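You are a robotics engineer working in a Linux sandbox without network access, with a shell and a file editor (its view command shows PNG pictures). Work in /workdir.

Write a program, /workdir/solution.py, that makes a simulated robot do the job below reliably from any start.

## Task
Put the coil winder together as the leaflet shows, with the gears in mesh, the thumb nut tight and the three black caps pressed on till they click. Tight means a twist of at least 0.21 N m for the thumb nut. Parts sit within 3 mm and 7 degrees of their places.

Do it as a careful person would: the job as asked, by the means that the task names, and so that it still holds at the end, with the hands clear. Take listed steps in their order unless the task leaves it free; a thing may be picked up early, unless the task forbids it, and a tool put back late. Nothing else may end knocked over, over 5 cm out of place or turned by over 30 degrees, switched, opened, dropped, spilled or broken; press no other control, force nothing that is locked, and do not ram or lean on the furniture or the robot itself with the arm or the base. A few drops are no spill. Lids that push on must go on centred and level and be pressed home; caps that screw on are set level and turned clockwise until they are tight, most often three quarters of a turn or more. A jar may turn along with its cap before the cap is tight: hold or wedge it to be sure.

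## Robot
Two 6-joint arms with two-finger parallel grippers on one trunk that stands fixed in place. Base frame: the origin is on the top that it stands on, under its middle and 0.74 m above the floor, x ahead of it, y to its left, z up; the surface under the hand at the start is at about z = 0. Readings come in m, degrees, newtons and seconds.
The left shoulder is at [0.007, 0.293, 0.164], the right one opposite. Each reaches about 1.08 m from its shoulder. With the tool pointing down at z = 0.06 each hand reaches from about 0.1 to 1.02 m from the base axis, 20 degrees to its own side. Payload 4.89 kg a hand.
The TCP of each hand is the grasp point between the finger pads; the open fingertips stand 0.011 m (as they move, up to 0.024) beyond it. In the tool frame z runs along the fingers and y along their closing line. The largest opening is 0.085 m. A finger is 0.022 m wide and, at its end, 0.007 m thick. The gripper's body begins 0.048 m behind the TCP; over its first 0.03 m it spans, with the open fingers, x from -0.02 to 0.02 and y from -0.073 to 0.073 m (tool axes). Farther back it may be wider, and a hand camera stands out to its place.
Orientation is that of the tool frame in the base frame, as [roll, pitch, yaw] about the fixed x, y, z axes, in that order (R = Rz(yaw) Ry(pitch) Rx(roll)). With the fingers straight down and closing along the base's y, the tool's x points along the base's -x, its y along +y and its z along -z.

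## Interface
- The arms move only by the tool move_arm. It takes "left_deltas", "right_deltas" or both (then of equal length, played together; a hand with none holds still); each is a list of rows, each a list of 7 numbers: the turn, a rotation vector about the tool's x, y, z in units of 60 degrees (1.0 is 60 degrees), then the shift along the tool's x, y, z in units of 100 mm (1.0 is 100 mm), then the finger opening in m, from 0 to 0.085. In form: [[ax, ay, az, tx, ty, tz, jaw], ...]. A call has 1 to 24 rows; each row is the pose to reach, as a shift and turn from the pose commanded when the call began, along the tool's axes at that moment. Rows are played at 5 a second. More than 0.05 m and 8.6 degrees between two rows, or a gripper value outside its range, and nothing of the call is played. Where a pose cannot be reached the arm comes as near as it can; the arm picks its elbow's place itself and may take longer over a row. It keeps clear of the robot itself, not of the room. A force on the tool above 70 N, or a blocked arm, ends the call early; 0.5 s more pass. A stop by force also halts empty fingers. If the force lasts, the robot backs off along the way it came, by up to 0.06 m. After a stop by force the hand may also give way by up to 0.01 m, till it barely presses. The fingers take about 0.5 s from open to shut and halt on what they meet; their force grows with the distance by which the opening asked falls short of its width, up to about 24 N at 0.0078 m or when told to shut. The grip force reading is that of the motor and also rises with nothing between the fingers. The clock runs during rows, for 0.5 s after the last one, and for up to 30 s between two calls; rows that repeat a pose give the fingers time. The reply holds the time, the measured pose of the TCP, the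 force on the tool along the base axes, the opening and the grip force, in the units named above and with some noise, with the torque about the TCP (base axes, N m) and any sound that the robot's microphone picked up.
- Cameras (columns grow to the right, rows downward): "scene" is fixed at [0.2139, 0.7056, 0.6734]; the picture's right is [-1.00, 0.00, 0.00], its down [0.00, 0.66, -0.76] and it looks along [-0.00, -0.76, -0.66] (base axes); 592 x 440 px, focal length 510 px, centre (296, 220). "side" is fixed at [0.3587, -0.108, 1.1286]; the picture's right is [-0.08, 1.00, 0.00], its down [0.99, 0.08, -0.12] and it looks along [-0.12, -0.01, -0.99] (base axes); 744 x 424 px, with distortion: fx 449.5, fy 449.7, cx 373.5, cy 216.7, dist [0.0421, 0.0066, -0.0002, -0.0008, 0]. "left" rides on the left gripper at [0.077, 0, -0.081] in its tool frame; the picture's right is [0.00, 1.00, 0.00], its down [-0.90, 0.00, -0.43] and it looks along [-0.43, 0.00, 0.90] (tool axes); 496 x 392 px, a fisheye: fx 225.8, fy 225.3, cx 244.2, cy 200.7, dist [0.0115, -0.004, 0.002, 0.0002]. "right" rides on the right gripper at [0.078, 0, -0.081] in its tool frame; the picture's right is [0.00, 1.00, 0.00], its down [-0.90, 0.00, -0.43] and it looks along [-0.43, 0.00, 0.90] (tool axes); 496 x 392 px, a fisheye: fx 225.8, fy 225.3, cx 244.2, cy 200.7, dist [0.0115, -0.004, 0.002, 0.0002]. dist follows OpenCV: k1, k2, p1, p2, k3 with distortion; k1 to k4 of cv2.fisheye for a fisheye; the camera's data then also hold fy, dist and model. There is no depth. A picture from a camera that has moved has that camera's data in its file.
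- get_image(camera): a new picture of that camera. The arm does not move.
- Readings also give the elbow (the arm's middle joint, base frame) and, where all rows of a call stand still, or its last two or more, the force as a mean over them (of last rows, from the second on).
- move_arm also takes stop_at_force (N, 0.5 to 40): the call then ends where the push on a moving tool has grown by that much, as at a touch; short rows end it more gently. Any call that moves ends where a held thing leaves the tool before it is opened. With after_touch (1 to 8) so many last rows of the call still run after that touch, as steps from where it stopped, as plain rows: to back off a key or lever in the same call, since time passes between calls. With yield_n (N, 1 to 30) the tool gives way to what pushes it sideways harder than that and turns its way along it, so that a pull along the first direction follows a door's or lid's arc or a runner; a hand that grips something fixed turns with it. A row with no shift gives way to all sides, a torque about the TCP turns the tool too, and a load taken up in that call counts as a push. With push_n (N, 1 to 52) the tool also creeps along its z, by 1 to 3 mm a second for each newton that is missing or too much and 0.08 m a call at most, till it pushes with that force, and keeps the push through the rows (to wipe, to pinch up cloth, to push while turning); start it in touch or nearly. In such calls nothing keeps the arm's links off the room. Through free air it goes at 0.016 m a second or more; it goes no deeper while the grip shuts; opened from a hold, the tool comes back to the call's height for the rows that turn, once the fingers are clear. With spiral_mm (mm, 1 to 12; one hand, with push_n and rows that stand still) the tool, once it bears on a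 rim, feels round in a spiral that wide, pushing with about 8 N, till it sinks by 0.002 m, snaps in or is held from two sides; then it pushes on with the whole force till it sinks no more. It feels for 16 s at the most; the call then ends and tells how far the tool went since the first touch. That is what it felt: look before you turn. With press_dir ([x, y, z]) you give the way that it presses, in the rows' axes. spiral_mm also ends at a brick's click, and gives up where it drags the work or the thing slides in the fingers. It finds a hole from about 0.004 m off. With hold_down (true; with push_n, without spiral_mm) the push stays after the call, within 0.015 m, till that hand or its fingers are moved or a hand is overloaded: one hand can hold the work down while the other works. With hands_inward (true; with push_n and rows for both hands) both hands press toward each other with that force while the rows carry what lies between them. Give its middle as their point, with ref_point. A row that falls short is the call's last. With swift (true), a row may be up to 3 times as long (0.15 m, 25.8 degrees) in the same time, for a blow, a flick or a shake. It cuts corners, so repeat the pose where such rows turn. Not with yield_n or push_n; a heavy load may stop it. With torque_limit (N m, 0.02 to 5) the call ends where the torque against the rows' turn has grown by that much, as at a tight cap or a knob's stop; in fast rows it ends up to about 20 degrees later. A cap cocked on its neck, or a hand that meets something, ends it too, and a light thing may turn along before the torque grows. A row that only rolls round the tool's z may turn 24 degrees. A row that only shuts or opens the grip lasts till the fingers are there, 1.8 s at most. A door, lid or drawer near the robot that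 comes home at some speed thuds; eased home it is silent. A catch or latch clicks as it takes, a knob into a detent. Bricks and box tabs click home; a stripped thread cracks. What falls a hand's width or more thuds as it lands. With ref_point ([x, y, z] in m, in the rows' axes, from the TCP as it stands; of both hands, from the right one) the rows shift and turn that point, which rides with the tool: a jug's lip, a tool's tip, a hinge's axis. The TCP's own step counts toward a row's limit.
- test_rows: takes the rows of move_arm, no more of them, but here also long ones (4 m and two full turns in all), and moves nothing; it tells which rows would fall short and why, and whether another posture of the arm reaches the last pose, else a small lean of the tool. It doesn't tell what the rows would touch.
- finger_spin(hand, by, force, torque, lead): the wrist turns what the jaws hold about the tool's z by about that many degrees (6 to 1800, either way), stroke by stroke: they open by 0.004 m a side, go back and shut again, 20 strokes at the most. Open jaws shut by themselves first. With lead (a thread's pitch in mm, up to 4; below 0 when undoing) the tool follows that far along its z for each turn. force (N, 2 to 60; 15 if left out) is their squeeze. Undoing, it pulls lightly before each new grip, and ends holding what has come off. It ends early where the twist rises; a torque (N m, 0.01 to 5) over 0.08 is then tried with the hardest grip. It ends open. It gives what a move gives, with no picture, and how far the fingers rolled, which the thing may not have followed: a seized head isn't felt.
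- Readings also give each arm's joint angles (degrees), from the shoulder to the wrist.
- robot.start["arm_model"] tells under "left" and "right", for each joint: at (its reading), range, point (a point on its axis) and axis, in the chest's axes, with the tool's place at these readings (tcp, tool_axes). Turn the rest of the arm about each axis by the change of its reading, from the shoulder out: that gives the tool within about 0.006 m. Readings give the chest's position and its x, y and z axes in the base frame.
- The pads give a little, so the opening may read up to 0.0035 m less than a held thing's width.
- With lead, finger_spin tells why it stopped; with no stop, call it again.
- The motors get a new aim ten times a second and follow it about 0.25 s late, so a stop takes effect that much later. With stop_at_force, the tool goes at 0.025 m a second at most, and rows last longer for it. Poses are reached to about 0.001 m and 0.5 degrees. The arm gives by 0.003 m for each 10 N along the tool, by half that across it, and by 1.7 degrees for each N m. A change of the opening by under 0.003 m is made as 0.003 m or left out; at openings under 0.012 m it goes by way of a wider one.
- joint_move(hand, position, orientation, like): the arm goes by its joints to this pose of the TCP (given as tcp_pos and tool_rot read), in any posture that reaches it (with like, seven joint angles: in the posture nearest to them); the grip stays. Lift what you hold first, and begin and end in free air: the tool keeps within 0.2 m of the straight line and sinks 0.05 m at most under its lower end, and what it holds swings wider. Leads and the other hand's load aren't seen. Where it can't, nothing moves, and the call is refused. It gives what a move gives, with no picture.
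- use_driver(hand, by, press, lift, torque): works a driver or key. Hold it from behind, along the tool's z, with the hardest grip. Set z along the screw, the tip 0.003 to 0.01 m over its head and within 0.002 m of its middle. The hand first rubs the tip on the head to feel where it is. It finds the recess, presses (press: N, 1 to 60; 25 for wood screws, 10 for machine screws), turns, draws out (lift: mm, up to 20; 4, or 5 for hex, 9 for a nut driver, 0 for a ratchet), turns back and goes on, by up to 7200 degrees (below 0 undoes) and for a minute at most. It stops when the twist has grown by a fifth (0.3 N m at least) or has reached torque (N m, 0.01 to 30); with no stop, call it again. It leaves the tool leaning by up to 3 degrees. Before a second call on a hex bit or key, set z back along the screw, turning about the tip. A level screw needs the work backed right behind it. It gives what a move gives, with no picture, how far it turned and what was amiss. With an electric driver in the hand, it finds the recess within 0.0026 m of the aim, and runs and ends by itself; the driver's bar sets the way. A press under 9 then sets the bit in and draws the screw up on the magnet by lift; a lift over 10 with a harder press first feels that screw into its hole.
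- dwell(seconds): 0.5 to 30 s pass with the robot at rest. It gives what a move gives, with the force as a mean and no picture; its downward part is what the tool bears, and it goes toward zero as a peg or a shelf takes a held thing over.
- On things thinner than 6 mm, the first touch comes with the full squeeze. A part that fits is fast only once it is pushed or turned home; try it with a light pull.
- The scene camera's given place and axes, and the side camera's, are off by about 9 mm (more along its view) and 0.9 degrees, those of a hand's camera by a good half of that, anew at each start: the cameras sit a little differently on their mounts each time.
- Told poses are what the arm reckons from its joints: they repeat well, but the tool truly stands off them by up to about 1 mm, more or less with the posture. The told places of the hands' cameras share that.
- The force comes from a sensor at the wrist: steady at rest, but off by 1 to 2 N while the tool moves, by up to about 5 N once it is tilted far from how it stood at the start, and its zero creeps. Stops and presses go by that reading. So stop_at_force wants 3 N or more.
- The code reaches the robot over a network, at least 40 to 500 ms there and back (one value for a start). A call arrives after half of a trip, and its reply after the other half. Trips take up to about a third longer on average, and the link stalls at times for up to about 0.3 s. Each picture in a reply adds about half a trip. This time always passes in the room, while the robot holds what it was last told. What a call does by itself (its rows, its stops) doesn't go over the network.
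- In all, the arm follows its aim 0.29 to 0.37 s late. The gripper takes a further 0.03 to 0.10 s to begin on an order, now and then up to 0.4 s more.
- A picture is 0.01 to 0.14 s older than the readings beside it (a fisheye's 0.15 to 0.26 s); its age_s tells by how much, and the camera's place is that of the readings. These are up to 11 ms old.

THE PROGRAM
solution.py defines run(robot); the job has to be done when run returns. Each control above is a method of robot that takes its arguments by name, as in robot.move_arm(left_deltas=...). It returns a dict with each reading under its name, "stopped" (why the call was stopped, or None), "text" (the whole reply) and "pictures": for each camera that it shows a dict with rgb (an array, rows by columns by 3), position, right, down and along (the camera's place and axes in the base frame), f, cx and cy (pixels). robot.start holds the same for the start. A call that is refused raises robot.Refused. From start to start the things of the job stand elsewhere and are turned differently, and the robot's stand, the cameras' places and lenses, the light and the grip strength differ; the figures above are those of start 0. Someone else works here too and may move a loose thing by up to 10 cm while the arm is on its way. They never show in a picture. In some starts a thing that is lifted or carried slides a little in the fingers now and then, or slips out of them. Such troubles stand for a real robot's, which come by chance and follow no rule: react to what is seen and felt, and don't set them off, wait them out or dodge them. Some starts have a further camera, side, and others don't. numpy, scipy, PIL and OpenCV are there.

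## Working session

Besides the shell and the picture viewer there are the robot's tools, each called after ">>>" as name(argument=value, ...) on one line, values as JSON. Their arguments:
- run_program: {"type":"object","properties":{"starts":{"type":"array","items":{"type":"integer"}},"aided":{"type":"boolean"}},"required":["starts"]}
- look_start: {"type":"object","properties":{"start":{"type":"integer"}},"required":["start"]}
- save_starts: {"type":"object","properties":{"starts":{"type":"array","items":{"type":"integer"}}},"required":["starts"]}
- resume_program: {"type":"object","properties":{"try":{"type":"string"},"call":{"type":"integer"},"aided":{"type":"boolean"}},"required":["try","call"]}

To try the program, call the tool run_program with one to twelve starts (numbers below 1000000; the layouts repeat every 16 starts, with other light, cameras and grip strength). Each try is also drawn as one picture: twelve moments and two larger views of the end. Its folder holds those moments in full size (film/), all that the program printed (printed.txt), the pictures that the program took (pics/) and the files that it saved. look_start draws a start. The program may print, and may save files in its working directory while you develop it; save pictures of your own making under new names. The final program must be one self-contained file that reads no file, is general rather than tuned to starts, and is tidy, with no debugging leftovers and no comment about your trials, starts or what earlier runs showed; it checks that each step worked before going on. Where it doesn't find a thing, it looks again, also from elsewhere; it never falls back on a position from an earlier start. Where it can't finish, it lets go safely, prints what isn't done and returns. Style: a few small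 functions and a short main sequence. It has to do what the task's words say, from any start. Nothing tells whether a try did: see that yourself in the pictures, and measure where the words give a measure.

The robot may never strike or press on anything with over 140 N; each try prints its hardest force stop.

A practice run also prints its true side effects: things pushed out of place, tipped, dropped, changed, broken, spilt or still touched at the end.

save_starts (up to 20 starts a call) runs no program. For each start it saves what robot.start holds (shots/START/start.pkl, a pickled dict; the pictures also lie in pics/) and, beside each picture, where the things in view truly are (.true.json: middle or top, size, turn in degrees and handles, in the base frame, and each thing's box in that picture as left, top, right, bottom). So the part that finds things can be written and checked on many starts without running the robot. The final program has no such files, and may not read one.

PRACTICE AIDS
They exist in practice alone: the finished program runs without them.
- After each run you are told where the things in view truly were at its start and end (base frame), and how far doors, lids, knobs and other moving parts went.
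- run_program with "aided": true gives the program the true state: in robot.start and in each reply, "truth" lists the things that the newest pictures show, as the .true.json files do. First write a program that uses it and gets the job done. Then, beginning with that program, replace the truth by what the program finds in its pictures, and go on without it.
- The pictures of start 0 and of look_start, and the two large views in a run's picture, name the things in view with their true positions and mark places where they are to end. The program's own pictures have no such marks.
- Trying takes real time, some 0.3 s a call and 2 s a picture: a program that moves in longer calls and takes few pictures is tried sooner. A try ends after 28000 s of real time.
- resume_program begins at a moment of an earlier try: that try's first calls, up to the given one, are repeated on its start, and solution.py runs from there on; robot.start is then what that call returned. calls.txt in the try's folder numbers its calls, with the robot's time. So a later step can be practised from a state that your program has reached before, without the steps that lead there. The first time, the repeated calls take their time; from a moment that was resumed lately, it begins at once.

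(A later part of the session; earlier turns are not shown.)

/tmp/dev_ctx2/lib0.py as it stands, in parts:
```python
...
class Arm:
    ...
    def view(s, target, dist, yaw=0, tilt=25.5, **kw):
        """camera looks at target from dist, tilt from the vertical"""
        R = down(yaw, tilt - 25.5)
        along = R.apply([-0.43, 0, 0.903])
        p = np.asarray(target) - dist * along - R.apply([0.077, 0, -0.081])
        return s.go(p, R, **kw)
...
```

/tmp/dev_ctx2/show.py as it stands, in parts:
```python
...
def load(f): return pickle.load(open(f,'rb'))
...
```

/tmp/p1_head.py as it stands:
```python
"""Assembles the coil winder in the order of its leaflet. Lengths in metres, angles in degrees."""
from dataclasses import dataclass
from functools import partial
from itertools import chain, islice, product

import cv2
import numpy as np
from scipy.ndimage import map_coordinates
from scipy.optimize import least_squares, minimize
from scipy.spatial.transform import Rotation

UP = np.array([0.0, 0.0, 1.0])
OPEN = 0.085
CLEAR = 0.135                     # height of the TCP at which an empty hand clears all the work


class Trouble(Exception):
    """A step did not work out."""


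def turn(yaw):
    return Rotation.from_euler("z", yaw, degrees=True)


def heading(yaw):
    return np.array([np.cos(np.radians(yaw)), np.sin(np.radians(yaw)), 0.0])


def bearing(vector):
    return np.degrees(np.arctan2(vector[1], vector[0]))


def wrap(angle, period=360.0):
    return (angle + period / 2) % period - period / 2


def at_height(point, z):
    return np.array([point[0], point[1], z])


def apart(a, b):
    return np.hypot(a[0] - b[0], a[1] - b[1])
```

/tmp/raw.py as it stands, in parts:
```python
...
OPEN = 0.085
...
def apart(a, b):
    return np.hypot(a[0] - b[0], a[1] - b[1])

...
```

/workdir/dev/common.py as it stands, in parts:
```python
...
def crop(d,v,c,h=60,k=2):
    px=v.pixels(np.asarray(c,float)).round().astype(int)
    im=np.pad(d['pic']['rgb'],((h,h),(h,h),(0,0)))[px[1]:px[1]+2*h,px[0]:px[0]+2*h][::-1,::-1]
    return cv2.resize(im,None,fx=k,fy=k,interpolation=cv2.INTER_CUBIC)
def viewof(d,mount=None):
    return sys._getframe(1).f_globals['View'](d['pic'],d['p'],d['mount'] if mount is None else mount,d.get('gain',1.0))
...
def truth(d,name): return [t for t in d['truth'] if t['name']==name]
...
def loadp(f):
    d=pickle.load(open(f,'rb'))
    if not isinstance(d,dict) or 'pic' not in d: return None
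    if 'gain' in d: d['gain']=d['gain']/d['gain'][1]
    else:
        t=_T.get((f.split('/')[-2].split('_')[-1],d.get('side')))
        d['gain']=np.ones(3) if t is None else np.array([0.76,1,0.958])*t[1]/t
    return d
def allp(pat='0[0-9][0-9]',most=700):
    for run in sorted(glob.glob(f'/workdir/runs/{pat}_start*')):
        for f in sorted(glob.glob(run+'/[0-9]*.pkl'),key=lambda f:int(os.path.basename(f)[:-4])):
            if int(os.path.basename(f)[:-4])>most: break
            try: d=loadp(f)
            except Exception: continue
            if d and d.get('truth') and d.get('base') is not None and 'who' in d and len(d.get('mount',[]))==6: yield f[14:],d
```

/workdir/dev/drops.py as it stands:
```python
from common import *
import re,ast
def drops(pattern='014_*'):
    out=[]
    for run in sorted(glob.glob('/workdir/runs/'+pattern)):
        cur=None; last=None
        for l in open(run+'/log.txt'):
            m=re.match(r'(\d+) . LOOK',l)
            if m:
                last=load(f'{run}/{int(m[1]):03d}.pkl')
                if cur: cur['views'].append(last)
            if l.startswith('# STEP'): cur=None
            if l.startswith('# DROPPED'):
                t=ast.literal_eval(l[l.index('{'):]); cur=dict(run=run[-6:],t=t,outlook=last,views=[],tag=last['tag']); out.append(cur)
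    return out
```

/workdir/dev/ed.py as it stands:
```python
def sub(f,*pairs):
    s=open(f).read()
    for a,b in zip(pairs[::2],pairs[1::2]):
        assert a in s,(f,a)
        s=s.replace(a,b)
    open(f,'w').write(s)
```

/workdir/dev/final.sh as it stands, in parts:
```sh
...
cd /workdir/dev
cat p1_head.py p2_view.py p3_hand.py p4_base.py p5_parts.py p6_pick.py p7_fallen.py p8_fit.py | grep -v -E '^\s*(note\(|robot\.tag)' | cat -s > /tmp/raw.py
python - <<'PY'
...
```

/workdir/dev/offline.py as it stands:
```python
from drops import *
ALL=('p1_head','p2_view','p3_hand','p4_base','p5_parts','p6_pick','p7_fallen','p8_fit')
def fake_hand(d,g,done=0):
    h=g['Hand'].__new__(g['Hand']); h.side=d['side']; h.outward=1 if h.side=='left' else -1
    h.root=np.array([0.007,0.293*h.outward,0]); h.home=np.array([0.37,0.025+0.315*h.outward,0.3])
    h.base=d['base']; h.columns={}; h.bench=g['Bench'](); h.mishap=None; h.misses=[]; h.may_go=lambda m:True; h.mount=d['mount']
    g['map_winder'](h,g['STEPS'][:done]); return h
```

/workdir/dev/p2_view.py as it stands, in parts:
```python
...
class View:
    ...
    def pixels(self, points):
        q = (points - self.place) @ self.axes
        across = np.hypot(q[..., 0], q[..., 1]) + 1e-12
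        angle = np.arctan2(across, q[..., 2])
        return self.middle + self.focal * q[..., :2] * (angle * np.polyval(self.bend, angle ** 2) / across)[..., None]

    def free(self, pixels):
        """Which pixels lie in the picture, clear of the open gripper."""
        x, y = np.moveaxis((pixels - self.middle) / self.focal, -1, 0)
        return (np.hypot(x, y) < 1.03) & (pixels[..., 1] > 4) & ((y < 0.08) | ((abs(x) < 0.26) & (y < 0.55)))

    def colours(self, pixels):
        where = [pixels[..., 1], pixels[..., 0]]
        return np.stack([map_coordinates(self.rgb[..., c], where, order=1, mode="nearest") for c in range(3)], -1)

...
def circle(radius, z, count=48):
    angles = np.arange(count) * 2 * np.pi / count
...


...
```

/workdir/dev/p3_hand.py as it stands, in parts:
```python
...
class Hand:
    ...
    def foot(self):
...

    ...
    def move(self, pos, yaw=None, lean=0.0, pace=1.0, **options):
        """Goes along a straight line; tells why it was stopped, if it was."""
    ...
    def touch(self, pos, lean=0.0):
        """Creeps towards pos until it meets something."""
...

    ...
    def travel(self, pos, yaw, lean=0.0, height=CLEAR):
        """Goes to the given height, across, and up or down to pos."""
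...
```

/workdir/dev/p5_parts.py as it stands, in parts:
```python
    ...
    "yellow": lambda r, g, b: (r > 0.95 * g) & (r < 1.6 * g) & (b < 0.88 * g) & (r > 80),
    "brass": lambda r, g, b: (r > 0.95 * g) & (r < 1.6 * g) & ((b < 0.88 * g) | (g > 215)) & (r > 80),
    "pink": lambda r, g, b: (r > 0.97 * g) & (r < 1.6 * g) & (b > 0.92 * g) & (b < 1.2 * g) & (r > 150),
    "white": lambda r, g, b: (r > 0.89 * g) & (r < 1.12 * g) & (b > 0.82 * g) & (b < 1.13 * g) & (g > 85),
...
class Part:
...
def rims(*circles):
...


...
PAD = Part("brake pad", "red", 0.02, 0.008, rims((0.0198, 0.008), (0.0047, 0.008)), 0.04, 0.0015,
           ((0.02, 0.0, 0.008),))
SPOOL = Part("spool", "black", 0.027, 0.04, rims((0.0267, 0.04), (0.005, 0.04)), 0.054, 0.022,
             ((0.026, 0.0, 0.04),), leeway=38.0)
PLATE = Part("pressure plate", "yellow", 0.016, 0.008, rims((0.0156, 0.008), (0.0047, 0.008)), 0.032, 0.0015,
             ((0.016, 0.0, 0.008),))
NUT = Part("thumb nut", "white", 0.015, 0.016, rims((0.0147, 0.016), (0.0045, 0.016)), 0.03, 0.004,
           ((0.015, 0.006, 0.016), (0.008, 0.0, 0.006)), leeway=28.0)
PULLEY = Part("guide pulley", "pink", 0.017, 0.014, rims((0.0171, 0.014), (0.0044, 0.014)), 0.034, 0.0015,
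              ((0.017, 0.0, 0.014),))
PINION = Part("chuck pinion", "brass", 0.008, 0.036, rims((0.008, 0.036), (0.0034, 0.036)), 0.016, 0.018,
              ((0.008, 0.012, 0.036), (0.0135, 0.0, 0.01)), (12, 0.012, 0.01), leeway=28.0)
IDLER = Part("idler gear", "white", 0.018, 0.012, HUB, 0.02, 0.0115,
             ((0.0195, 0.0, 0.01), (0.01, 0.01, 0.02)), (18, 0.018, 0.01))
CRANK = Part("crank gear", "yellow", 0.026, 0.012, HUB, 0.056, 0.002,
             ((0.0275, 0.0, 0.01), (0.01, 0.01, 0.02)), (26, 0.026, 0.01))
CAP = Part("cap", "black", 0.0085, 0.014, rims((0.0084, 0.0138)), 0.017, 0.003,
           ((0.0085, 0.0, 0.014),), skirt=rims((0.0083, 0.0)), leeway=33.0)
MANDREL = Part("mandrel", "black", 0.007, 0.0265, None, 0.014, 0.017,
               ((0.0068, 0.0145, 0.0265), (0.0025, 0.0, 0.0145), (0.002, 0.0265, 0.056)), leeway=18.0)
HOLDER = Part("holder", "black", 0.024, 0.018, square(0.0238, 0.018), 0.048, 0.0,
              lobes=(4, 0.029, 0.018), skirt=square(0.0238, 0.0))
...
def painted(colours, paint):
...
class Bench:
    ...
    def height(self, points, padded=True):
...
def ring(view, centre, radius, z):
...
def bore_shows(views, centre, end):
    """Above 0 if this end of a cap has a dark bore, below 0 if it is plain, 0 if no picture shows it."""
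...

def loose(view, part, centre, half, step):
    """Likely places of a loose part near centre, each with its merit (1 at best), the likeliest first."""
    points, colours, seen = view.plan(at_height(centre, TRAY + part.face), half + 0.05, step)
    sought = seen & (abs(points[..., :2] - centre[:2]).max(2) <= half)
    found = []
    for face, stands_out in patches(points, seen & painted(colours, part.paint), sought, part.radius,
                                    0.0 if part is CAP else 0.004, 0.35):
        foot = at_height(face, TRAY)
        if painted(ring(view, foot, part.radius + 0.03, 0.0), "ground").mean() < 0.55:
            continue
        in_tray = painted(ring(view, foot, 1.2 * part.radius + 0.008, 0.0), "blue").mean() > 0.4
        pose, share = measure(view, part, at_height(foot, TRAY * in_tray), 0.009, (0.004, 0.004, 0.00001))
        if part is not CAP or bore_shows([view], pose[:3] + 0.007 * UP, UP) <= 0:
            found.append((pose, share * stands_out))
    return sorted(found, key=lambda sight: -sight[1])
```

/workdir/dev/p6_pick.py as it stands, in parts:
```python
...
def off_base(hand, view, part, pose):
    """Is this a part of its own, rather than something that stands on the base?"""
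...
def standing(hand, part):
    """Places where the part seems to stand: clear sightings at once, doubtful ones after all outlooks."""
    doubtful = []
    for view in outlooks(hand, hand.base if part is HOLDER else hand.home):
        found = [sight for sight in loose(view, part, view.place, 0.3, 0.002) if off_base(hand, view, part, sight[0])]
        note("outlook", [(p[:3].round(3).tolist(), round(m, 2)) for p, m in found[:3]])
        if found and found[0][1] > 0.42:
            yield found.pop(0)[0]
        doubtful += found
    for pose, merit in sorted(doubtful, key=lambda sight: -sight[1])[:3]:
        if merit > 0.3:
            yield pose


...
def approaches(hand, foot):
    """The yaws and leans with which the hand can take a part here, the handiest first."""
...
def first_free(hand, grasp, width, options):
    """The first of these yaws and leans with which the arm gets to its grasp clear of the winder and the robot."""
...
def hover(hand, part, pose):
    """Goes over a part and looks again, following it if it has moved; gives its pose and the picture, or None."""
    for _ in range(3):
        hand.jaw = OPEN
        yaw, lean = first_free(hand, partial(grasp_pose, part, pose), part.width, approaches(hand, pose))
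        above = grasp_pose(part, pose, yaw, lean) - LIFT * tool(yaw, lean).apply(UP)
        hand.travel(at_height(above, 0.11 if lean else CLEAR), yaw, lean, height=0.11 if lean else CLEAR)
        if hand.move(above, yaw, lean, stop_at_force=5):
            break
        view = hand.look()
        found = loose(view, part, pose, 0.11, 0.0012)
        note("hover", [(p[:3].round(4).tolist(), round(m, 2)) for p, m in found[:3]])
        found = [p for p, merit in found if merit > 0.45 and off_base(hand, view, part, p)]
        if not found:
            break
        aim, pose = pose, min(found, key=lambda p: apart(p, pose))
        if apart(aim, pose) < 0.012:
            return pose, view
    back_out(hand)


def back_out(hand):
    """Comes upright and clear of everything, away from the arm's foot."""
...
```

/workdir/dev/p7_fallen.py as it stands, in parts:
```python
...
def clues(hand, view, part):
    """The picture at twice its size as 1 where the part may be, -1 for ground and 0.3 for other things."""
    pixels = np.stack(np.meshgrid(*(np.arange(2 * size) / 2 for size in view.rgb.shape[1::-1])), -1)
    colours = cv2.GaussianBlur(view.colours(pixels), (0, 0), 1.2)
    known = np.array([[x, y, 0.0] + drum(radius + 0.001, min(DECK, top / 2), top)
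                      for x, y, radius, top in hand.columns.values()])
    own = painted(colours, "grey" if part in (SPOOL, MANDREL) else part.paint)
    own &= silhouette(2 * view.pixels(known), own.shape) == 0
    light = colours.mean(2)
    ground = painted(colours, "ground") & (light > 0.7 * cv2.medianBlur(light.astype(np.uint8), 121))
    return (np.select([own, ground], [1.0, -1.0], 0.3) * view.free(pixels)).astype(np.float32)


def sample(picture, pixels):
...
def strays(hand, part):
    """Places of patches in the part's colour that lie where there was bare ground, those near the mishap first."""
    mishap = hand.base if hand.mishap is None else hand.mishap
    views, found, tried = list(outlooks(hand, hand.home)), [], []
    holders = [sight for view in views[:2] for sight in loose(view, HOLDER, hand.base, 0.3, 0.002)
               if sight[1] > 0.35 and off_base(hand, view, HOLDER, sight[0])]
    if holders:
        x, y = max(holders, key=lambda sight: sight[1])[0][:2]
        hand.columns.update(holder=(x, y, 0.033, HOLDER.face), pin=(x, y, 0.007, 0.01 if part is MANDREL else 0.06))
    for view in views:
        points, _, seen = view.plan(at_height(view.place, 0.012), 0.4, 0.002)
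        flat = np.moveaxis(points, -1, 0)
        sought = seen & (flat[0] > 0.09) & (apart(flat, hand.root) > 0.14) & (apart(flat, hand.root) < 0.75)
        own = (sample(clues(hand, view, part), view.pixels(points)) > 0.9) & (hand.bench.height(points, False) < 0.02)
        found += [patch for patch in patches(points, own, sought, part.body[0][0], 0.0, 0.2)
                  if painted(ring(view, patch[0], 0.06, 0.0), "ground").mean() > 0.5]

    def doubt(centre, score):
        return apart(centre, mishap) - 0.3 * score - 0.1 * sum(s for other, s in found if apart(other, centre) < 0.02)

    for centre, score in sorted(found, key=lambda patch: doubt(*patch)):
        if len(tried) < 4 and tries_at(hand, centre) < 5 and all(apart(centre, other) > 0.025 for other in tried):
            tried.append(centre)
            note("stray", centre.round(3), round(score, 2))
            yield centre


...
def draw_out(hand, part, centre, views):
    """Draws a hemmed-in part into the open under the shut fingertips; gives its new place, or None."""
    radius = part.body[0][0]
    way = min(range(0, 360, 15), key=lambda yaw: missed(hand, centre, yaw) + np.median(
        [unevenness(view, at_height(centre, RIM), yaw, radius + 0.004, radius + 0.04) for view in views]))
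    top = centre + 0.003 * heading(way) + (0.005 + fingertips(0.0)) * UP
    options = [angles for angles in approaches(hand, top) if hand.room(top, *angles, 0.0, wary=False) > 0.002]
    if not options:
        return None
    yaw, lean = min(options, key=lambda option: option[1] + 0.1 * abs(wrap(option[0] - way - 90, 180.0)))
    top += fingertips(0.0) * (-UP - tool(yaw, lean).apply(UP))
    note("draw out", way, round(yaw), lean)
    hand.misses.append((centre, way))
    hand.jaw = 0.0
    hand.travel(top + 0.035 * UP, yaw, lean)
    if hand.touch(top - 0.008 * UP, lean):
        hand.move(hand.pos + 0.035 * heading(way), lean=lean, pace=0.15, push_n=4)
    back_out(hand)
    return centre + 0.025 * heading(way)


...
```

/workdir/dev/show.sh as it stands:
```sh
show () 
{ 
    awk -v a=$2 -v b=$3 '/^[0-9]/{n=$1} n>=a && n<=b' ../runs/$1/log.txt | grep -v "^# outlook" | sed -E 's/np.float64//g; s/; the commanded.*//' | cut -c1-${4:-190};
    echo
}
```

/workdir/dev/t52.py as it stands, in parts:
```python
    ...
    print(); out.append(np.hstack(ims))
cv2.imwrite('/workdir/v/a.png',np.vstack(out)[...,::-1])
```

```bash
cd /workdir/dev; grep -n -B9 -A1 TROUBLE ../runs/032_start104/log.txt | sed -E 's/np.float64//g' | cut -c1-200; grep -n -B9 -A1 'TROUBLE guide' ../runs/032_start231/log.txt | sed -E 's/np.float64//g'| cut -c1-200; grep -B4 -A1 'TROUBLE brake' ../runs/032_start231/log.txt ../runs/032_start214/log.txt -h | cut -c1-200
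```

```text
46-45 l LOOK hover<take_upright brake pad [373, 373, 8] yaw -96.0 tilt 0
47-# hover [([0.3722, 0.3733, 0.004], (0.8))]
48-47 l 84s travel<hover  p=[349.  353.3 134.8] y=-13.2 t=0.2 F=[0.1, 0.4, 0.0] Tz=-0.01 w=85.1 g=0.1 
49-48 l 85s travel<hover  p=[372.7 373.6 135.4] y=-8.5 t=0.2 F=[0.0, -0.4, 0.0] Tz=-0.03 w=85.1 g=0.0 
50-49 l 88s hover<take_upright {'stop_at_force': 5} p=[371.7 373.7  87.3] y=-8.5 t=0.3 F=[0.1, -0.2, 0.2] Tz=0.0 w=85.1 g=0.0 
51-50 l LOOK hover<take_upright small carton [707, 460, 45] yaw -84.0 tilt 0
52-# hover [([0.3725, 0.3737, 0.004], (0.72))]
53-52 l 91s take<take_upright  p=[372.8 373.8  73.2] y=-8.5 t=0.2 F=[-0.3, -0.2, 0.6] Tz=-0.01 w=54.3 g=0.0 
54-53 l 94s take<take_upright {'stop_at_force': 5} p=[372.6 373.   30.4] y=-8.5 t=0.2 F=[0.3, -0.8, 1.3] Tz=0.01 w=54.3 g=0.1 stopped in row 3 (left hand): FORCE
55:# TROUBLE brake pad the fingers met something beside it
56-54 l 96s grip<release  p=[372.4 372.8  30.5] y=-8.4 t=0.2 F=[-0.6, -1.9, -0.2] Tz=0.03 w=68.0 g=0.1 
297-# outlook [([0.26, 0.274, 0.004], (0.94)), ([0.331, 0.179, 0.004], (0.19))]
298-279 l 613s travel<hover  p=[370.4 339.2 109.5] y=0.1 t=0.3 F=[0.4, -0.2, 0.7] Tz=0.01 w=85.3 g=0.1 
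299-280 l 615s travel<hover  p=[264.3 271.8 109.7] y=-36.3 t=4.0 F=[0.0, -0.6, -0.6] Tz=0.0 w=85.3 g=0.0 
300-281 l 617s hover<take_upright {'stop_at_force': 5} p=[263.8 271.2  89.8] y=-35.9 t=4.0 F=[0.7, -0.6, 0.1] Tz=0.01 w=85.3 g=0.0 
301-282 l LOOK hover<take_upright 
302-# hover [([0.2603, 0.2738, 0.004], (0.9)), ([0.3197, 0.1862, 0.004], (0.16))]
303-284 l 618s take<take_upright  p=[264.  271.3  74. ] y=-36.2 t=4.0 F=[-0.5, -0.6, -0.2] Tz=0.0 w=48.2 g=0.1 
304-285 l 621s take<take_upright {'stop_at_force': 5} p=[260.9 274.8  29.2] y=-36.2 t=4.0 F=[0.5, -0.8, 1.0] Tz=0.01 w=48.2 g=0.1 
305-286 l 622s grip<close_on  p=[260.8 274.7  29.2] y=-36.2 t=3.8 F=[0.3, -0.3, 0.7] Tz=0.01 w=20.5 g=0.0 
306:# TROUBLE guide pulley it is not in the hand
307-287 l 624s grip<release  p=[260.8 274.7  29.2] y=-36.2 t=3.8 F=[0.2, -0.3, 0.3] Tz=0.01 w=34.6 g=0.1 
95 l 148s take<take_upright {'stop_at_force': 5} p=[258.5 363.6  30.2] y=-15.7 t=16.2 F=[0.7, 0.0, -0.4] Tz=0.04 w=54.4 g=0.2 
96 l 150s grip<close_on  p=[258.5 363.6  30.4] y=-15.7 t=16.2 F=[0.7, -0.2, 0.5] Tz=0.02 w=37.1 g=1.5 
97 l 151s rise<back_out  p=[258.6 363.5  99.4] y=-15.7 t=16.2 F=[0.3, 0.2, -0.6] Tz=0.03 w=37.1 g=1.8 
98 l 153s back_out<put_down  p=[369.1 339.1 134.8] y=-15.7 t=16.4 F=[0.7, -0.7, -0.1] Tz=-0.01 w=36.7 g=1.3 stopped in row 5 (left hand): the held thing left the tool;  is now the measured one
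# TROUBLE brake pad stopped in row 5 (left hand): the held thing left the tool; the commanded pose is now the measured one
99 l 154s back_out<put_down  p=[369.2 338.7 135.2] y=-15.8 t=0.1 F=[0.0, 0.2, -0.1] Tz=-0.01 w=36.7 g=1.4 
--
# hover [([0.2105, 0.3463, 0.004], np.float64(0.82))]
48 l 74s take<take_upright  p=[230.2 336.8  71. ] y=-26.2 t=24.1 F=[-0.1, -1.5, 0.6] Tz=-0.07 w=54.4 g=0.0 
49 l 76s take<take_upright {'stop_at_force': 5} p=[213.2 344.8  30.5] y=-26.2 t=23.8 F=[0.3, -1.4, 0.6] Tz=-0.06 w=54.4 g=0.1 
50 l 78s grip<close_on  p=[213.3 344.8  30.5] y=-26.2 t=23.8 F=[0.1, -1.6, 0.5] Tz=-0.07 w=36.3 g=0.1 
# TROUBLE brake pad it is not in the hand
51 l 80s grip<release  p=[213.3 344.8  30.5] y=-26.2 t=23.8 F=[0.0, -1.7, 0.8] Tz=-0.08 w=50.4 g=0.1 
```

```bash
cd /workdir/dev; source show.sh; show 032_start231 287 300 170 | grep -E 'LOOK|#'; show 032_start214 51 110 170 | grep -E 'LOOK|#|close_on' | head -30
```

```text
294 l LOOK on_post<fit guide pulley [343, 255, 11] yaw -87.0 tilt 0
# on post [0 0] seat 0.035
296 l LOOK on_post<fit 
# on post [0 0] seat 0.035
300 l LOOK outlooks<strays 
57 l LOOK on_post<fit brake pad [247, 314, 8] yaw -80.0 tilt 0
# on post [0 0] seat 0.014
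59 l LOOK on_post<fit 
# on post [0 0] seat 0.014
62 l LOOK outlooks<strays 
64 l LOOK outlooks<strays 
66 l LOOK outlooks<strays 
69 l LOOK outlooks<strays 
71 l LOOK outlooks<strays 
74 l LOOK outlooks<strays 
# stray [0.247 0.31  0.012] 0.88
80 l LOOK views_round<righted 
85 l LOOK views_round<righted 
90 l LOOK views_round<righted 
# flat 1 0.0
# lie [0.2465 0.3134 0.0092] tilt 2 to 27 merit 0.29
# draw out 90 1 12
103 l LOOK views_round<righted brake pad [246, 325, 8] yaw -80.0 tilt 0
108 l LOOK views_round<righted 
```

```bash
cd /workdir/dev; python - <<'EOF'
from ed import sub
sub('p5_parts.py',
'''    "brass": lambda r, g, b: (r > 0.95 * g) & (r < 1.6 * g) & ((b < 0.88 * g) | (g > 215)) & (r > 80),
    "pink": lambda r, g, b: (r > 0.97 * g)''',
'''    "brass": lambda r, g, b: (r > 0.94 * g) & (r < 1.6 * g) & ((b < 0.88 * g) | (g > 195)) & (r > 80),
    "pink": lambda r, g, b: (r > 0.95 * g)''',
'Part("pressure plate", "yellow"', 'Part("pressure plate", "brass"',
'''def loose(view''', '''def golden(view, foot):
    """Tells the brass plate from the nut: where glare whitens both, the walls of the plate keep their colour."""
    r, g, b = view.colours(view.pixels(foot[:3] + rims(*((k / 1000, 0.008) for k in range(3, 17)))[0])).T
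    return np.percentile(np.minimum(r, g) - b, 98) > 19


def loose(view''',
'''            found.append((pose, share * stands_out))
''', '''            found.append((pose, share * stands_out * (0.46 if part is PLATE and not golden(view, pose) else 1.0)))
''')
sub('p7_fallen.py', '''    own = painted(colours, "grey" if part in (SPOOL, MANDREL) else part.paint)
''', '''    own = painted(colours, {SPOOL: "grey", MANDREL: "grey", PLATE: "yellow"}.get(part, part.paint))
''', '''        own = (sample(clues(hand, view, part), view.pixels(points)) > 0.9) & (hand.bench.height(points, False) < 0.02)
''', '''        own = sample(clues(hand, view, part), view.pixels(points)) > 0.9
        blobs = label(own)[0]
        own &= (np.bincount(blobs.ravel())[blobs] < 1800) & (hand.bench.height(points, False) < 0.02)
''', '"""Places of patches in', '"""Places of small patches in',
'''    hand.travel(top + 0.035 * UP, yaw, lean)
    if hand.touch(top - 0.008 * UP, lean):
''', '''    hand.travel(at_height(top, CLEAR), yaw, lean)
    if not hand.move(top + 0.03 * UP, yaw, lean, stop_at_force=6) and hand.touch(top - 0.008 * UP, lean):
''')
sub('p1_head.py', 'import map_coordinates', 'import label, map_coordinates')
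EOF
cat > t53.py <<'EOF'
from offline import *
use(*ALL)
rows=pickle.load(open('/tmp/tinge.pkl','rb'))
N={'pressure plate':(PLATE,.004),'thumb nut':(NUT,.008),'guide pulley':(PULLEY,.007)}
out=[]
for r in rows:
    d=loadp('/workdir/runs/'+r[0]); v=viewof(d); p,h=N[r[1]]; foot=np.array(truth(d,r[1])[0]['centre'])-h*UP
    face=foot+p.face*UP; asplate=face+(v.place-face)*(0.012-face[2])/(v.place[2]-face[2])-0.008*UP
    R,G,B=v.colours(v.pixels(asplate+rims(*((k/1000,0.008) for k in range(3,17)))[0])).T
    out.append((r[0],r[1],r[2],np.percentile(np.minimum(R,G)-B,[95,98,99.5])))
for n in N:
    for lo,hi in ((0,0.25),(0.25,0.45)):
        R=[r[3] for r in out if r[1]==n and lo<r[2]<hi]
        print(n,lo,hi,len(R)); print(np.percentile(R,[0,0.5,1,2,5,50,95,99,100],axis=0).T.round(0))
print([(r[0],r[3][1].round()) for r in out if r[1]=='pressure plate' and r[2]<0.25 and r[3][1]<30])
EOF
python t53.py | sed 's/np.float..//g'
```

```text
pressure plate 0 0.25 314
[[  0.   5.   8.  25.  51. 102. 137. 142. 148.]
 [  1.   8.  11.  32.  54. 105. 138. 143. 149.]
 [  1.  10.  19.  43.  59. 107. 139. 143. 150.]]
pressure plate 0.25 0.45 580
[[ -4.   1.  10.  19.  26. 111. 135. 140. 141.]
 [ -3.   2.  15.  21.  29. 113. 137. 142. 144.]
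 [ -3.   2.  18.  23.  32. 114. 138. 143. 145.]]
thumb nut 0 0.25 402
[[-17. -13. -11. -10.  -5.   2.   9.  11.  13.]
 [-14. -13.  -9.  -8.  -4.   3.   9.  11.  13.]
 [-12. -10.  -8.  -7.  -3.   4.  10.  12.  14.]]
thumb nut 0.25 0.45 440
[[-19. -13.  -9.  -7.  -5.   0.   5.   7.  11.]
 [-17. -13.  -8.  -6.  -4.   0.   5.   8.  12.]
 [-15. -12.  -8.  -5.  -4.   0.   6.   8.  12.]]
guide pulley 0 0.25 377
[[-22. -16. -15. -13. -12.  -6.   1.   4.   7.]
 [-20. -15. -13. -12. -11.  -6.   1.   4.   8.]
 [-18. -13. -12. -11. -10.  -5.   2.   6.   8.]]
guide pulley 0.25 0.45 767
[[-31. -21. -19. -16. -14.  -2.   4.   6.   7.]
 [-30. -19. -17. -15. -14.  -1.   4.   7.   8.]
 [-28. -17. -16. -15. -13.  -0.   5.   7.   8.]]
[('014_start7/107.pkl', (8.0)), ('014_start7/165.pkl', (8.0)), ('014_start7/182.pkl', (9.0)), ('014_start7/212.pkl', (21.0)), ('014_start8/102.pkl', (1.0)), ('032_start208/114.pkl', (29.0))]
```

```bash
cd /workdir/dev; sed -i 's/np.percentile(np.minimum(r, g) - b, 98) > 19/np.percentile(np.minimum(r, g) - b, 99) > 17/' p5_parts.py; cat > t54.py <<'EOF'
from offline import *
use(*ALL)
N={'brake pad':(PAD,.004),'wire spool':(SPOOL,.02),'pressure plate':(PLATE,.004),'thumb nut':(NUT,.008),'guide pulley':(PULLEY,.007),'chuck pinion':(PINION,.018),'idler gear':(IDLER,.01),'crank gear':(CRANK,.019),'push cap':(CAP,.007),'mandrel holder':(HOLDER,.009)}
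out=[]
for f,d in allp(sys.argv[1],most=600):
    if not ({'hover','views_round','outlooks'}&set(d['who'])): continue
    v=viewof(d); far='outlooks' in d['who']
    for t in d['truth']:
        if t['name'] not in N or t['tilt']>3: continue
        p,h=N[t['name']]; foot=np.array(t['centre'])-h*UP
        if foot[2]>0.006 or apart(foot,v.place if far else d['p'])>(0.22 if far else 0.1): continue
        if (d['side']=='left')!=(p in (PAD,SPOOL,PLATE,NUT,PULLEY)): continue
        if not v.free(v.pixels(circle(p.radius+0.004,p.face)[0]+foot)).all(): continue
        if far and d['tag']!=p.name and not (p is HOLDER and d['tag']=='mandrel'): continue
        s=loose(v,p,foot,0.012,0.002 if far else 0.0012)
        out.append((f,t['name'],far,s[0][1] if s else 0,np.linalg.norm(s[0][0][:3]-foot) if s else 0,t['centre'],apart(foot,d['p'])))
pickle.dump(out,open(f'/tmp/recall{sys.argv[2]}.pkl','wb'))
EOF
(time python t54.py '0[23][28]' a) 2>&1 | grep real & python t54.py '01[2-7]' b; wait
cat > t55.py <<'EOF'
from offline import *
out=pickle.load(open('/tmp/recalla.pkl','rb'))+pickle.load(open('/tmp/recallb.pkl','rb'))
for n in sorted({r[1] for r in out}):
    for far in (True,False):
        R=[r for r in out if r[1]==n and r[2]==far]; m=np.array([r[3] for r in R])
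        if R: print(n.ljust(15),'far ' if far else 'near',len(R),np.percentile(m,[0,2,5,25,50]).round(2),'low',(m<0.45).sum(),'err',np.percentile([r[4]*1e3 for r in R if r[3]>0.45],[50,95,100]).round(1))
EOF
python t55.py
```

```text
real	0m17.549s
brake pad       far  172 [0.55 0.61 0.63 0.71 0.75] low 0 err [1.3 2.4 3.1]
brake pad       near 193 [0.   0.66 0.69 0.73 0.83] low 1 err [0.8 1.5 2. ]
chuck pinion    far  37 [0.45 0.64 0.74 0.79 0.86] low 1 err [0.7 1.6 1.8]
chuck pinion    near 67 [0.54 0.63 0.69 0.77 0.82] low 0 err [0.7 1.3 1.6]
crank gear      far  31 [0.47 0.48 0.51 0.6  0.68] low 0 err [0.9 1.8 2.2]
crank gear      near 38 [0.49 0.51 0.54 0.61 0.66] low 0 err [0.9 2.2 2.9]
guide pulley    far  40 [0.69 0.72 0.79 0.88 0.93] low 0 err [0.7 1.6 4.1]
guide pulley    near 151 [0.63 0.73 0.81 0.88 0.91] low 0 err [0.6 1.2 1.6]
idler gear      far  43 [0.31 0.35 0.47 0.61 0.67] low 2 err [0.6 1.4 1.8]
idler gear      near 104 [0.49 0.57 0.61 0.74 0.8 ] low 0 err [0.8 1.3 1.8]
mandrel holder  far  34 [0.52 0.54 0.56 0.67 0.76] low 0 err [1.1 2.  3.1]
mandrel holder  near 50 [0.   0.26 0.39 0.63 0.77] low 7 err [0.8 1.4 1.7]
pressure plate  far  92 [0.   0.13 0.77 0.84 0.92] low 3 err [0.9 1.6 4.2]
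pressure plate  near 184 [0.   0.31 0.71 0.84 0.88] low 4 err [0.7 1.4 1.6]
push cap        far  213 [0.   0.45 0.47 0.61 0.69] low 6 err [1.2 2.3 3.5]
push cap        near 336 [0.   0.51 0.54 0.62 0.7 ] low 2 err [ 1.3  2.7 20.9]
thumb nut       far  50 [0.56 0.63 0.7  0.78 0.85] low 0 err [0.8 1.9 4.2]
thumb nut       near 235 [0.43 0.7  0.75 0.83 0.86] low 1 err [0.6 1.2 1.8]
wire spool      far  51 [0.6  0.61 0.63 0.67 0.71] low 0 err [1.3 2.1 2.4]
wire spool      near 85 [0.49 0.5  0.54 0.65 0.68] low 0 err [1.1 1.9 2.7]
```

```bash
cd /workdir/dev; cat > t56.py <<'EOF'
from offline import *
use(*ALL)
out=pickle.load(open('/tmp/recalla.pkl','rb'))+pickle.load(open('/tmp/recallb.pkl','rb'))
bad=[r for r in out if (r[3]<0.52 and not r[2]) or r[4]>0.006]
ims=[]
for r in bad[:32]:
    d=loadp('/workdir/runs/'+r[0]); v=viewof(d); im=crop(d,v,r[5],45,2).copy()
    cv2.putText(im,f'{len(ims)} {r[3]:.2f} {r[6]*1e3:.0f}',(2,14),0,0.5,(255,255,0),1); ims.append(im); print(len(ims)-1,r[0],r[1],d['who'][1],d['tag'],end=' | ')
while len(ims)%8: ims.append(ims[0]*0)
cv2.imwrite('/workdir/v/a.png',np.vstack([np.hstack(ims[i:i+8]) for i in range(0,len(ims),8)])[...,::-1])
EOF
python t56.py
```

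```text
0 022_start11/396.pkl push cap views_round cap | 1 022_start11/441.pkl push cap views_round cap | 2 028_start100/481.pkl push cap hover cap | 3 028_start100/481.pkl push cap hover cap | 4 028_start100/510.pkl push cap hover cap | 5 028_start101/180.pkl thumb nut views_round pressure plate | 6 028_start101/201.pkl pressure plate views_round pressure plate | 7 032_start208/114.pkl pressure plate hover brake pad | 8 032_start231/403.pkl push cap hover idler gear | 9 012_start0/305.pkl push cap hover crank gear | 10 012_start4/335.pkl push cap hover cap | 11 013_start5/242.pkl push cap hover chuck pinion | 12 014_start1/114.pkl pressure plate outlooks pressure plate | 13 014_start7/182.pkl pressure plate hover guide pulley | 14 014_start7/364.pkl push cap hover cap | 15 014_start8/117.pkl brake pad hover pressure plate | 16 014_start8/238.pkl idler gear hover idler gear | 17 014_start8/310.pkl push cap hover cap | 18 014_start8/315.pkl push cap hover cap | 19 015_start10/307.pkl mandrel holder hover chuck pinion | 20 015_start10/325.pkl mandrel holder hover chuck pinion | 21 015_start10/334.pkl mandrel holder hover chuck pinion | 22 015_start10/357.pkl mandrel holder hover chuck pinion | 23 015_start10/413.pkl mandrel holder views_round chuck pinion | 24 015_start26/306.pkl mandrel holder hover chuck pinion | 25 015_start26/324.pkl mandrel holder hover chuck pinion | 26 015_start26/333.pkl mandrel holder hover chuck pinion | 27 015_start26/407.pkl mandrel holder views_round chuck pinion | 28 016_start10/182.pkl wire spool views_round spool | 29 016_start10/187.pkl wire spool views_round spool | 30 016_start12/220.pkl pressure plate views_round spool | 31 016_start12/225.pkl pressure plate views_round spool | 
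```

View /workdir/v/a.png

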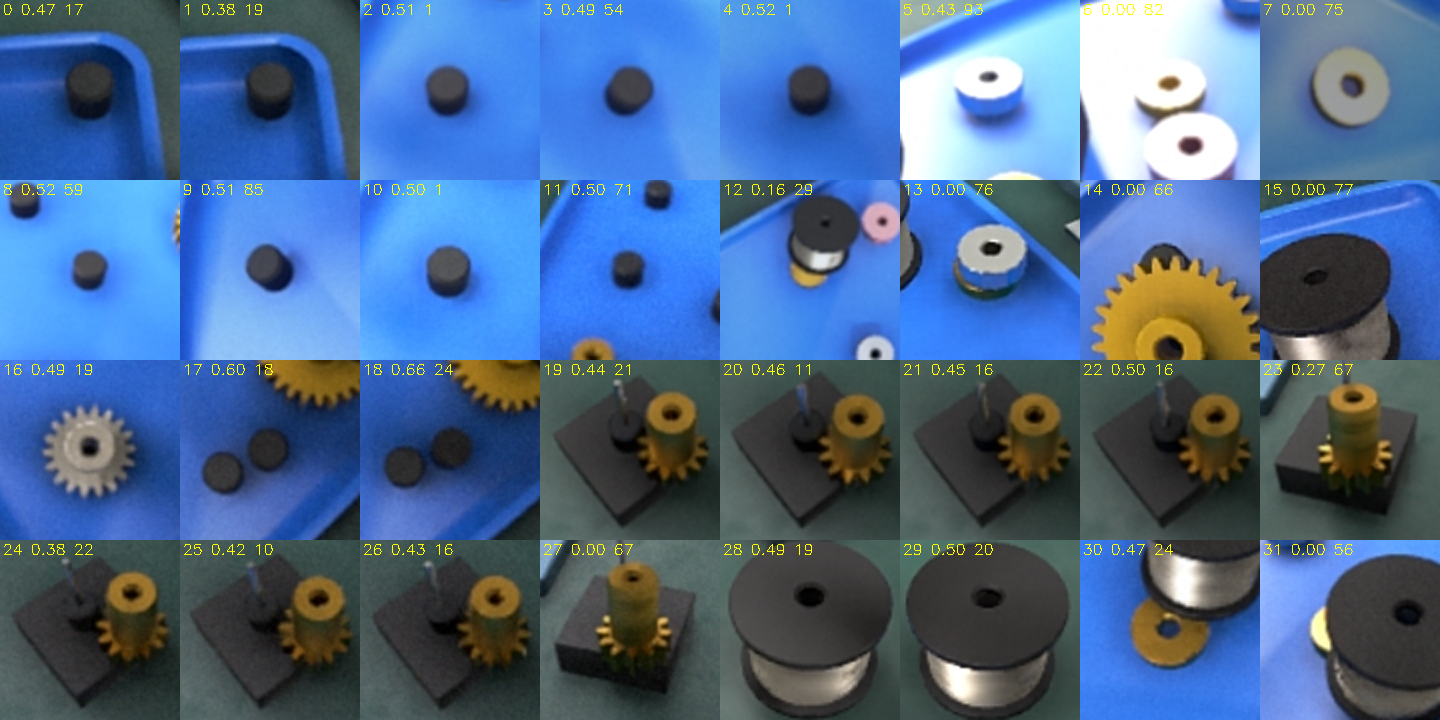

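```bash
cd /workdir/dev; python - <<'EOF'
from ed import sub
sub('p5_parts.py',
'''((b < 0.88 * g) | (g > 195)) & (r > 80),
''', '''((b < 0.88 * g) | (g > 215)) & (r > 80),
    "pale": lambda r, g, b: (r > 0.92 * g) & (r < 1.6 * g) & ((b < 0.88 * g) | (g > 130)) & (r > 80),
''', 'Part("pressure plate", "brass"', 'Part("pressure plate", "pale"')
EOF
cat > t57.py <<'EOF'
from offline import *
use(*ALL)
N={'brake pad':(PAD,'brake pad'),'spool':(SPOOL,'wire spool'),'pressure plate':(PLATE,'pressure plate'),'thumb nut':(NUT,'thumb nut'),'guide pulley':(PULLEY,'guide pulley'),'chuck pinion':(PINION,'chuck pinion'),'idler gear':(IDLER,'idler gear'),'crank gear':(CRANK,'crank gear'),'cap':(CAP,'push cap'),'mandrel':(HOLDER,'mandrel holder')}
out=[]
for f,d in allp(sys.argv[1],most=600):
    if not ({'hover','standing'}&set(d['who'])) or d['tag'] not in N: continue
    v=viewof(d); far='hover' not in d['who']; p,name=N[d['tag']]; h=fake_hand(d,globals())
    for pose,m in (loose(v,p,v.place,0.3,0.002) if far else loose(v,p,d['p'],0.11,0.0012)):
        if m<0.25 or not off_base(h,v,p,pose): continue
        t=min(d['truth'],key=lambda t:apart(t['centre'],pose)+('tray' in t['name'])+0.003*(t['name']!=name))
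        ok=t['name']==name and apart(t['centre'],pose)<0.008
        out.append((f,p.name,far,m,ok and t['tilt']<4,t['name'],t['tilt'],apart(t['centre'],pose),pose))
pickle.dump(out,open(f'/tmp/fp{sys.argv[2]}.pkl','wb'))
EOF
python t57.py '0[23][28]' a & python t57.py '01[2-7]' b; wait
cat > t58.py <<'EOF'
from offline import *
out=pickle.load(open('/tmp/fpa.pkl','rb'))+pickle.load(open('/tmp/fpb.pkl','rb'))
for n in sorted({r[1] for r in out}):
    for far in (True,False):
        R=[r for r in out if r[1]==n and r[2]==far]
        F=sorted([r for r in R if not r[4]],key=lambda r:-r[3]); T=sorted(r[3] for r in R if r[4])
        print(n[:8].ljust(8),'far ' if far else 'near',len(T),np.round(T[:4],2),len(F),[f'{r[3]:.2f} {r[5][:7]} t{r[6]} {r[7]*1e3:.0f}' for r in F[:5]])
EOF
python t58.py
```

```text
brake pa far  66 [0.55 0.62 0.63 0.64] 0 []
brake pa near 135 [0.54 0.57 0.6  0.63] 1 ['0.71 brake p t0 40']
cap      far  91 [0.41 0.43 0.43 0.45] 60 ['0.43 winding t0 23', '0.38 winding t0 22', '0.38 winding t0 13', '0.36 winding t0 5', '0.35 winding t0 22']
cap      near 228 [0.25 0.26 0.26 0.26] 30 ['0.49 crank g t145 21', '0.45 push ca t90 5', '0.38 winding t0 24', '0.38 crank g t0 15', '0.38 push ca t0 162']
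chuck pi far  23 [0.53 0.7  0.73 0.75] 71 ['0.94 chuck p t0 10', '0.91 chuck p t0 10', '0.81 chuck p t0 13', '0.79 chuck p t0 13', '0.73 mandrel t0 9']
chuck pi near 65 [0.57 0.62 0.68 0.68] 60 ['0.56 idler g t0 10', '0.54 idler g t0 10', '0.53 idler g t0 9', '0.50 idler g t0 7', '0.47 thumb n t180 26']
crank ge far  15 [0.47 0.47 0.52 0.53] 0 []
crank ge near 35 [0.54 0.54 0.55 0.56] 0 []
guide pu far  18 [0.48 0.82 0.84 0.87] 6 ['0.36 guide p t0 248', '0.35 leaflet t0 213', '0.28 brake p t0 187', '0.27 brake p t0 324', '0.25 guide p t0 252']
guide pu near 68 [0.67 0.73 0.75 0.81] 6 ['0.95 guide p t180 0', '0.93 guide p t180 0', '0.93 guide p t180 0', '0.92 guide p t180 0', '0.85 guide p t180 0']
holder   far  15 [0.62 0.62 0.66 0.69] 0 []
holder   near 34 [0.57 0.6  0.61 0.62] 0 []
idler ge far  19 [0.47 0.48 0.5  0.58] 18 ['0.39 winding t0 1', '0.31 push ca t0 76', '0.29 push ca t0 74', '0.29 winding t0 177', '0.28 chuck p t0 137']
idler ge near 71 [0.51 0.54 0.57 0.59] 1 ['0.52 thumb n t180 3']
pressure far  34 [0.87 0.88 0.88 0.88] 44 ['0.42 thumb n t0 1', '0.41 thumb n t0 1', '0.40 thumb n t0 2', '0.40 thumb n t0 2', '0.40 thumb n t0 2']
pressure near 63 [0.62 0.66 0.7  0.76] 43 ['0.42 thumb n t0 1', '0.42 thumb n t0 3', '0.42 thumb n t0 2', '0.42 thumb n t0 2', '0.41 thumb n t0 2']
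spool    far  24 [0.64 0.65 0.66 0.66] 3 ['0.49 winding t0 24', '0.46 winding t0 24', '0.34 winding t0 21']
spool    near 50 [0.63 0.63 0.64 0.64] 1 ['0.35 wire sp t11 4']
thumb nu far  22 [0.57 0.63 0.7  0.71] 41 ['0.39 guide p t0 3', '0.39 guide p t0 3', '0.35 brake p t0 187', '0.35 thumb n t0 224', '0.35 guide p t0 3']
thumb nu near 68 [0.67 0.74 0.74 0.75] 16 ['0.32 guide p t0 2', '0.32 guide p t0 1', '0.32 guide p t0 2', '0.32 guide p t0 1', '0.32 guide p t0 1']
```

```bash
cd /workdir/dev; python - <<'EOF'
from ed import sub
sub('p5_parts.py',
'''def golden(view, foot):
    """Tells the brass plate from the nut: where glare whitens both, the walls of the plate keep their colour."""
''', '''def gold(view, foot):
    """How golden a part is at its most; glare may whiten the face of a brass part, but not its walls."""
''', '''    return np.percentile(np.minimum(r, g) - b, 99) > 17
''', '''    return np.percentile(np.minimum(r, g) - b, 99)
''',
'''        if part is not CAP or bore_shows([view], pose[:3] + 0.007 * UP, UP) <= 0:
            found.append((pose, share * stands_out * (0.46 if part is PLATE and not golden(view, pose) else 1.0)))
''', '''        if part in (PLATE, PINION) and gold(view, pose) < (17 if part is PLATE else 45):
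            share *= 0.44
        if part is not CAP or bore_shows([view], pose[:3] + 0.007 * UP, UP) <= 0:
            found.append((pose, share * stands_out))
''')
sub('p6_pick.py', '''    for _ in range(3):
        hand.jaw = OPEN
        yaw, lean = first_free(hand, partial(grasp_pose, part, pose), part.width, approaches(hand, pose))
''', '''    hand.jaw, blind = OPEN, []
    for _ in range(4):
        options = sorted(approaches(hand, pose), key=lambda option: any(abs(option[0] - yaw) < 55 for yaw in blind))
        yaw, lean = first_free(hand, partial(grasp_pose, part, pose), part.width, options)
''', '''        found = [p for p, merit in found if merit > 0.45 and off_base(hand, view, part, p)]
        if not found:
            break
        aim, pose = pose, min(found, key=lambda p: apart(p, pose))
        if apart(aim, pose) < 0.012:
            return pose, view
''', '''        found = [sight for sight in found if sight[1] > 0.43 and off_base(hand, view, part, sight[0])]
        if found:
            aim, pose = pose, max(found, key=lambda sight: sight[1] - 5 * apart(sight[0], pose))[0]
            if apart(aim, pose) < 0.012:
                return pose, view
        elif blind:
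            break
        else:
            blind.append(yaw)
            back_out(hand)
''', '''    for pose, merit in sorted(doubtful, key=lambda sight: -sight[1])[:3]:
        if merit > 0.3:
            yield pose
''', '''    tried = []
    for pose, merit in sorted(doubtful, key=lambda sight: -sight[1]):
        if merit > 0.3 and len(tried) < 3 and all(apart(pose, other) > 0.02 for other in tried):
            tried.append(pose)
            yield pose
''')
EOF
cat > t59.py <<'EOF'
from offline import *
use(*ALL)
out=pickle.load(open('/tmp/fpa.pkl','rb'))+pickle.load(open('/tmp/fpb.pkl','rb'))
T=[];F=[]
for r in out:
    if r[1]=='chuck pinion':
        d=loadp('/workdir/runs/'+r[0]); g=gold(viewof(d),r[8])
        (T if r[5]=='chuck pinion' else F).append((round(g),r[5][:5],round(r[3],2)))
print(sorted(T)[:8]); print(sorted([f for f in F if f[1]!='crank' and f[1]!='mandr'])[::-1][:12])
d=loadp('/workdir/runs/032_start214/319.pkl'); v=viewof(d); print([(p[:3].round(3),round(m,2)) for p,m in loose(v,PLATE,v.place,0.3,0.002)])
d=loadp('/workdir/runs/032_start208/114.pkl'); v=viewof(d); print([(p[:3].round(3),round(m,2)) for p,m in loose(v,PLATE,d['p'],0.11,0.0012)])
for n in (80,85,90):
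    d=loadp(f'/workdir/runs/032_start214/{n:03d}.pkl'); v=viewof(d); c=np.array([0.247,0.314,0.004]); print([(p[:3].round(3),round(m,2)) for p,m in loose(v,PAD,c,0.02,0.0012)],np.median(ring(v,c,0.013,0.008),0))
EOF
python t59.py | sed 's/np.float..//g'
```

```text
[(-3, 'chuck', (0.36)), (0, 'chuck', (0.28)), (0, 'chuck', (0.33)), (0, 'chuck', (0.34)), (1, 'chuck', (0.27)), (1, 'chuck', (0.27)), (1, 'chuck', (0.34)), (1, 'chuck', (0.42))]
[(44, 'leafl', (0.33)), (32, 'leafl', (0.38)), (24, 'idler', (0.3)), (22, 'idler', (0.46)), (21, 'idler', (0.27)), (20, 'idler', (0.37)), (20, 'idler', (0.32)), (19, 'idler', (0.32)), (18, 'idler', (0.37)), (18, 'idler', (0.3)), (17, 'idler', (0.39)), (17, 'idler', (0.29))]
[(array([0.299, 0.27 , 0.004]), (0.89)), (array([0.279, 0.358, 0.004]), (0.33)), (array([0.224, 0.257, 0.004]), (0.16)), (array([ 0.275,  0.125, -0.   ]), (0.11)), (array([0.274, 0.087, 0.004]), (0.1))]
[(array([0.265, 0.135, 0.004]), (0.91)), (array([0.231, 0.219, 0.004]), (0.36))]
[] [36.3677 42.8958 64.9156]
[(array([0.247, 0.313, 0.004]), (0.82))] [162.4936  63.6908  60.6848]
[] [28.4    32.0048 46.2663]
```

```bash
cd /workdir/dev; source show.sh; show 032_start214 74 92 130; python - <<'EOF'
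from offline import *
use(*ALL)
cv2.imwrite('/workdir/v/a.png',np.hstack([loadp(f'/workdir/runs/032_start214/{n:03d}.pkl')['pic']['rgb'] for n in (80,85,90)])[...,::-1])
out=pickle.load(open('/tmp/fpa.pkl','rb'))+pickle.load(open('/tmp/fpb.pkl','rb'))
print(sorted(round(gold(viewof(loadp('/workdir/runs/'+r[0])),r[8])) for r in out if r[1]=='chuck pinion' and r[4])[:8])
EOF
```

```text
74 l LOOK outlooks<strays 
# stray [0.247 0.31  0.012] 0.88
76 l 126s travel<views_round  p=[370.5 339.8 134.2] y=89.8 t=0.1 F=[-0.5, -0.1, 0.3] Tz=0.01 w=85.3 g=0.1 
77 l 131s travel<views_round  p=[344.6 295.5 135. ] y=-82.4 t=0.1 F=[0.1, 0.3, 0.1] Tz=0.01 w=85.3 g=0.0 
78 l 134s travel<views_round  p=[334.7 279.5 134.8] y=-145.6 t=0.1 F=[-0.1, -0.4, -0.6] Tz=-0.02 w=85.3 g=0.2 
79 l 135s travel<views_round  p=[334.9 279.   65.2] y=-145.6 t=0.1 F=[0.4, 0.1, 0.5] Tz=0.02 w=85.3 g=0.0 
80 l LOOK views_round<righted 
82 l 137s travel<views_round  p=[335.2 279.1 135.3] y=-145.6 t=0.1 F=[-0.1, -0.5, -0.9] Tz=-0.01 w=85.3 g=0.0 
83 l 141s travel<views_round  p=[301.4 278.3 134.7] y=-30.3 t=0.2 F=[0.6, 0.0, -0.2] Tz=0.0 w=85.3 g=0.0 
84 l 143s travel<views_round  p=[301.6 277.9  65.1] y=-30.4 t=0.2 F=[-0.2, -0.2, 0.3] Tz=0.02 w=85.3 g=0.0 
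85 l LOOK views_round<righted 
87 l 144s travel<views_round  p=[301.3 277.9 135.1] y=-30.4 t=0.1 F=[0.0, -0.1, -0.2] Tz=0.01 w=85.3 g=0.0 
88 l 148s travel<views_round  p=[316.5 248.1 135.3] y=84.7 t=0.1 F=[-0.3, 0.3, -0.2] Tz=0.01 w=85.3 g=0.1 
89 l 150s travel<views_round  p=[317.3 247.7  65.1] y=84.2 t=0.1 F=[0.3, -0.3, 0.3] Tz=0.01 w=85.3 g=0.1 
90 l LOOK views_round<righted 
# flat 1 0.0
# lie [0.2465 0.3134 0.0092] tilt 2 to 27 merit 0.29
# draw out 90 1 12
91 l 154s travel<draw_out  p=[316.3 247.4 135.1] y=84.2 t=0.3 F=[0.1, -0.3, 0.3] Tz=-0.01 w=0.0 g=16.8 
92 l 157s travel<draw_out  p=[317.5 247.5 134.6] y=1.0 t=12.2 F=[0.0, -0.8, 0.1] Tz=0.0 w=0.0 g=16.6 

[43, 45, 47, 51, 55, 62, 63, 64]
```

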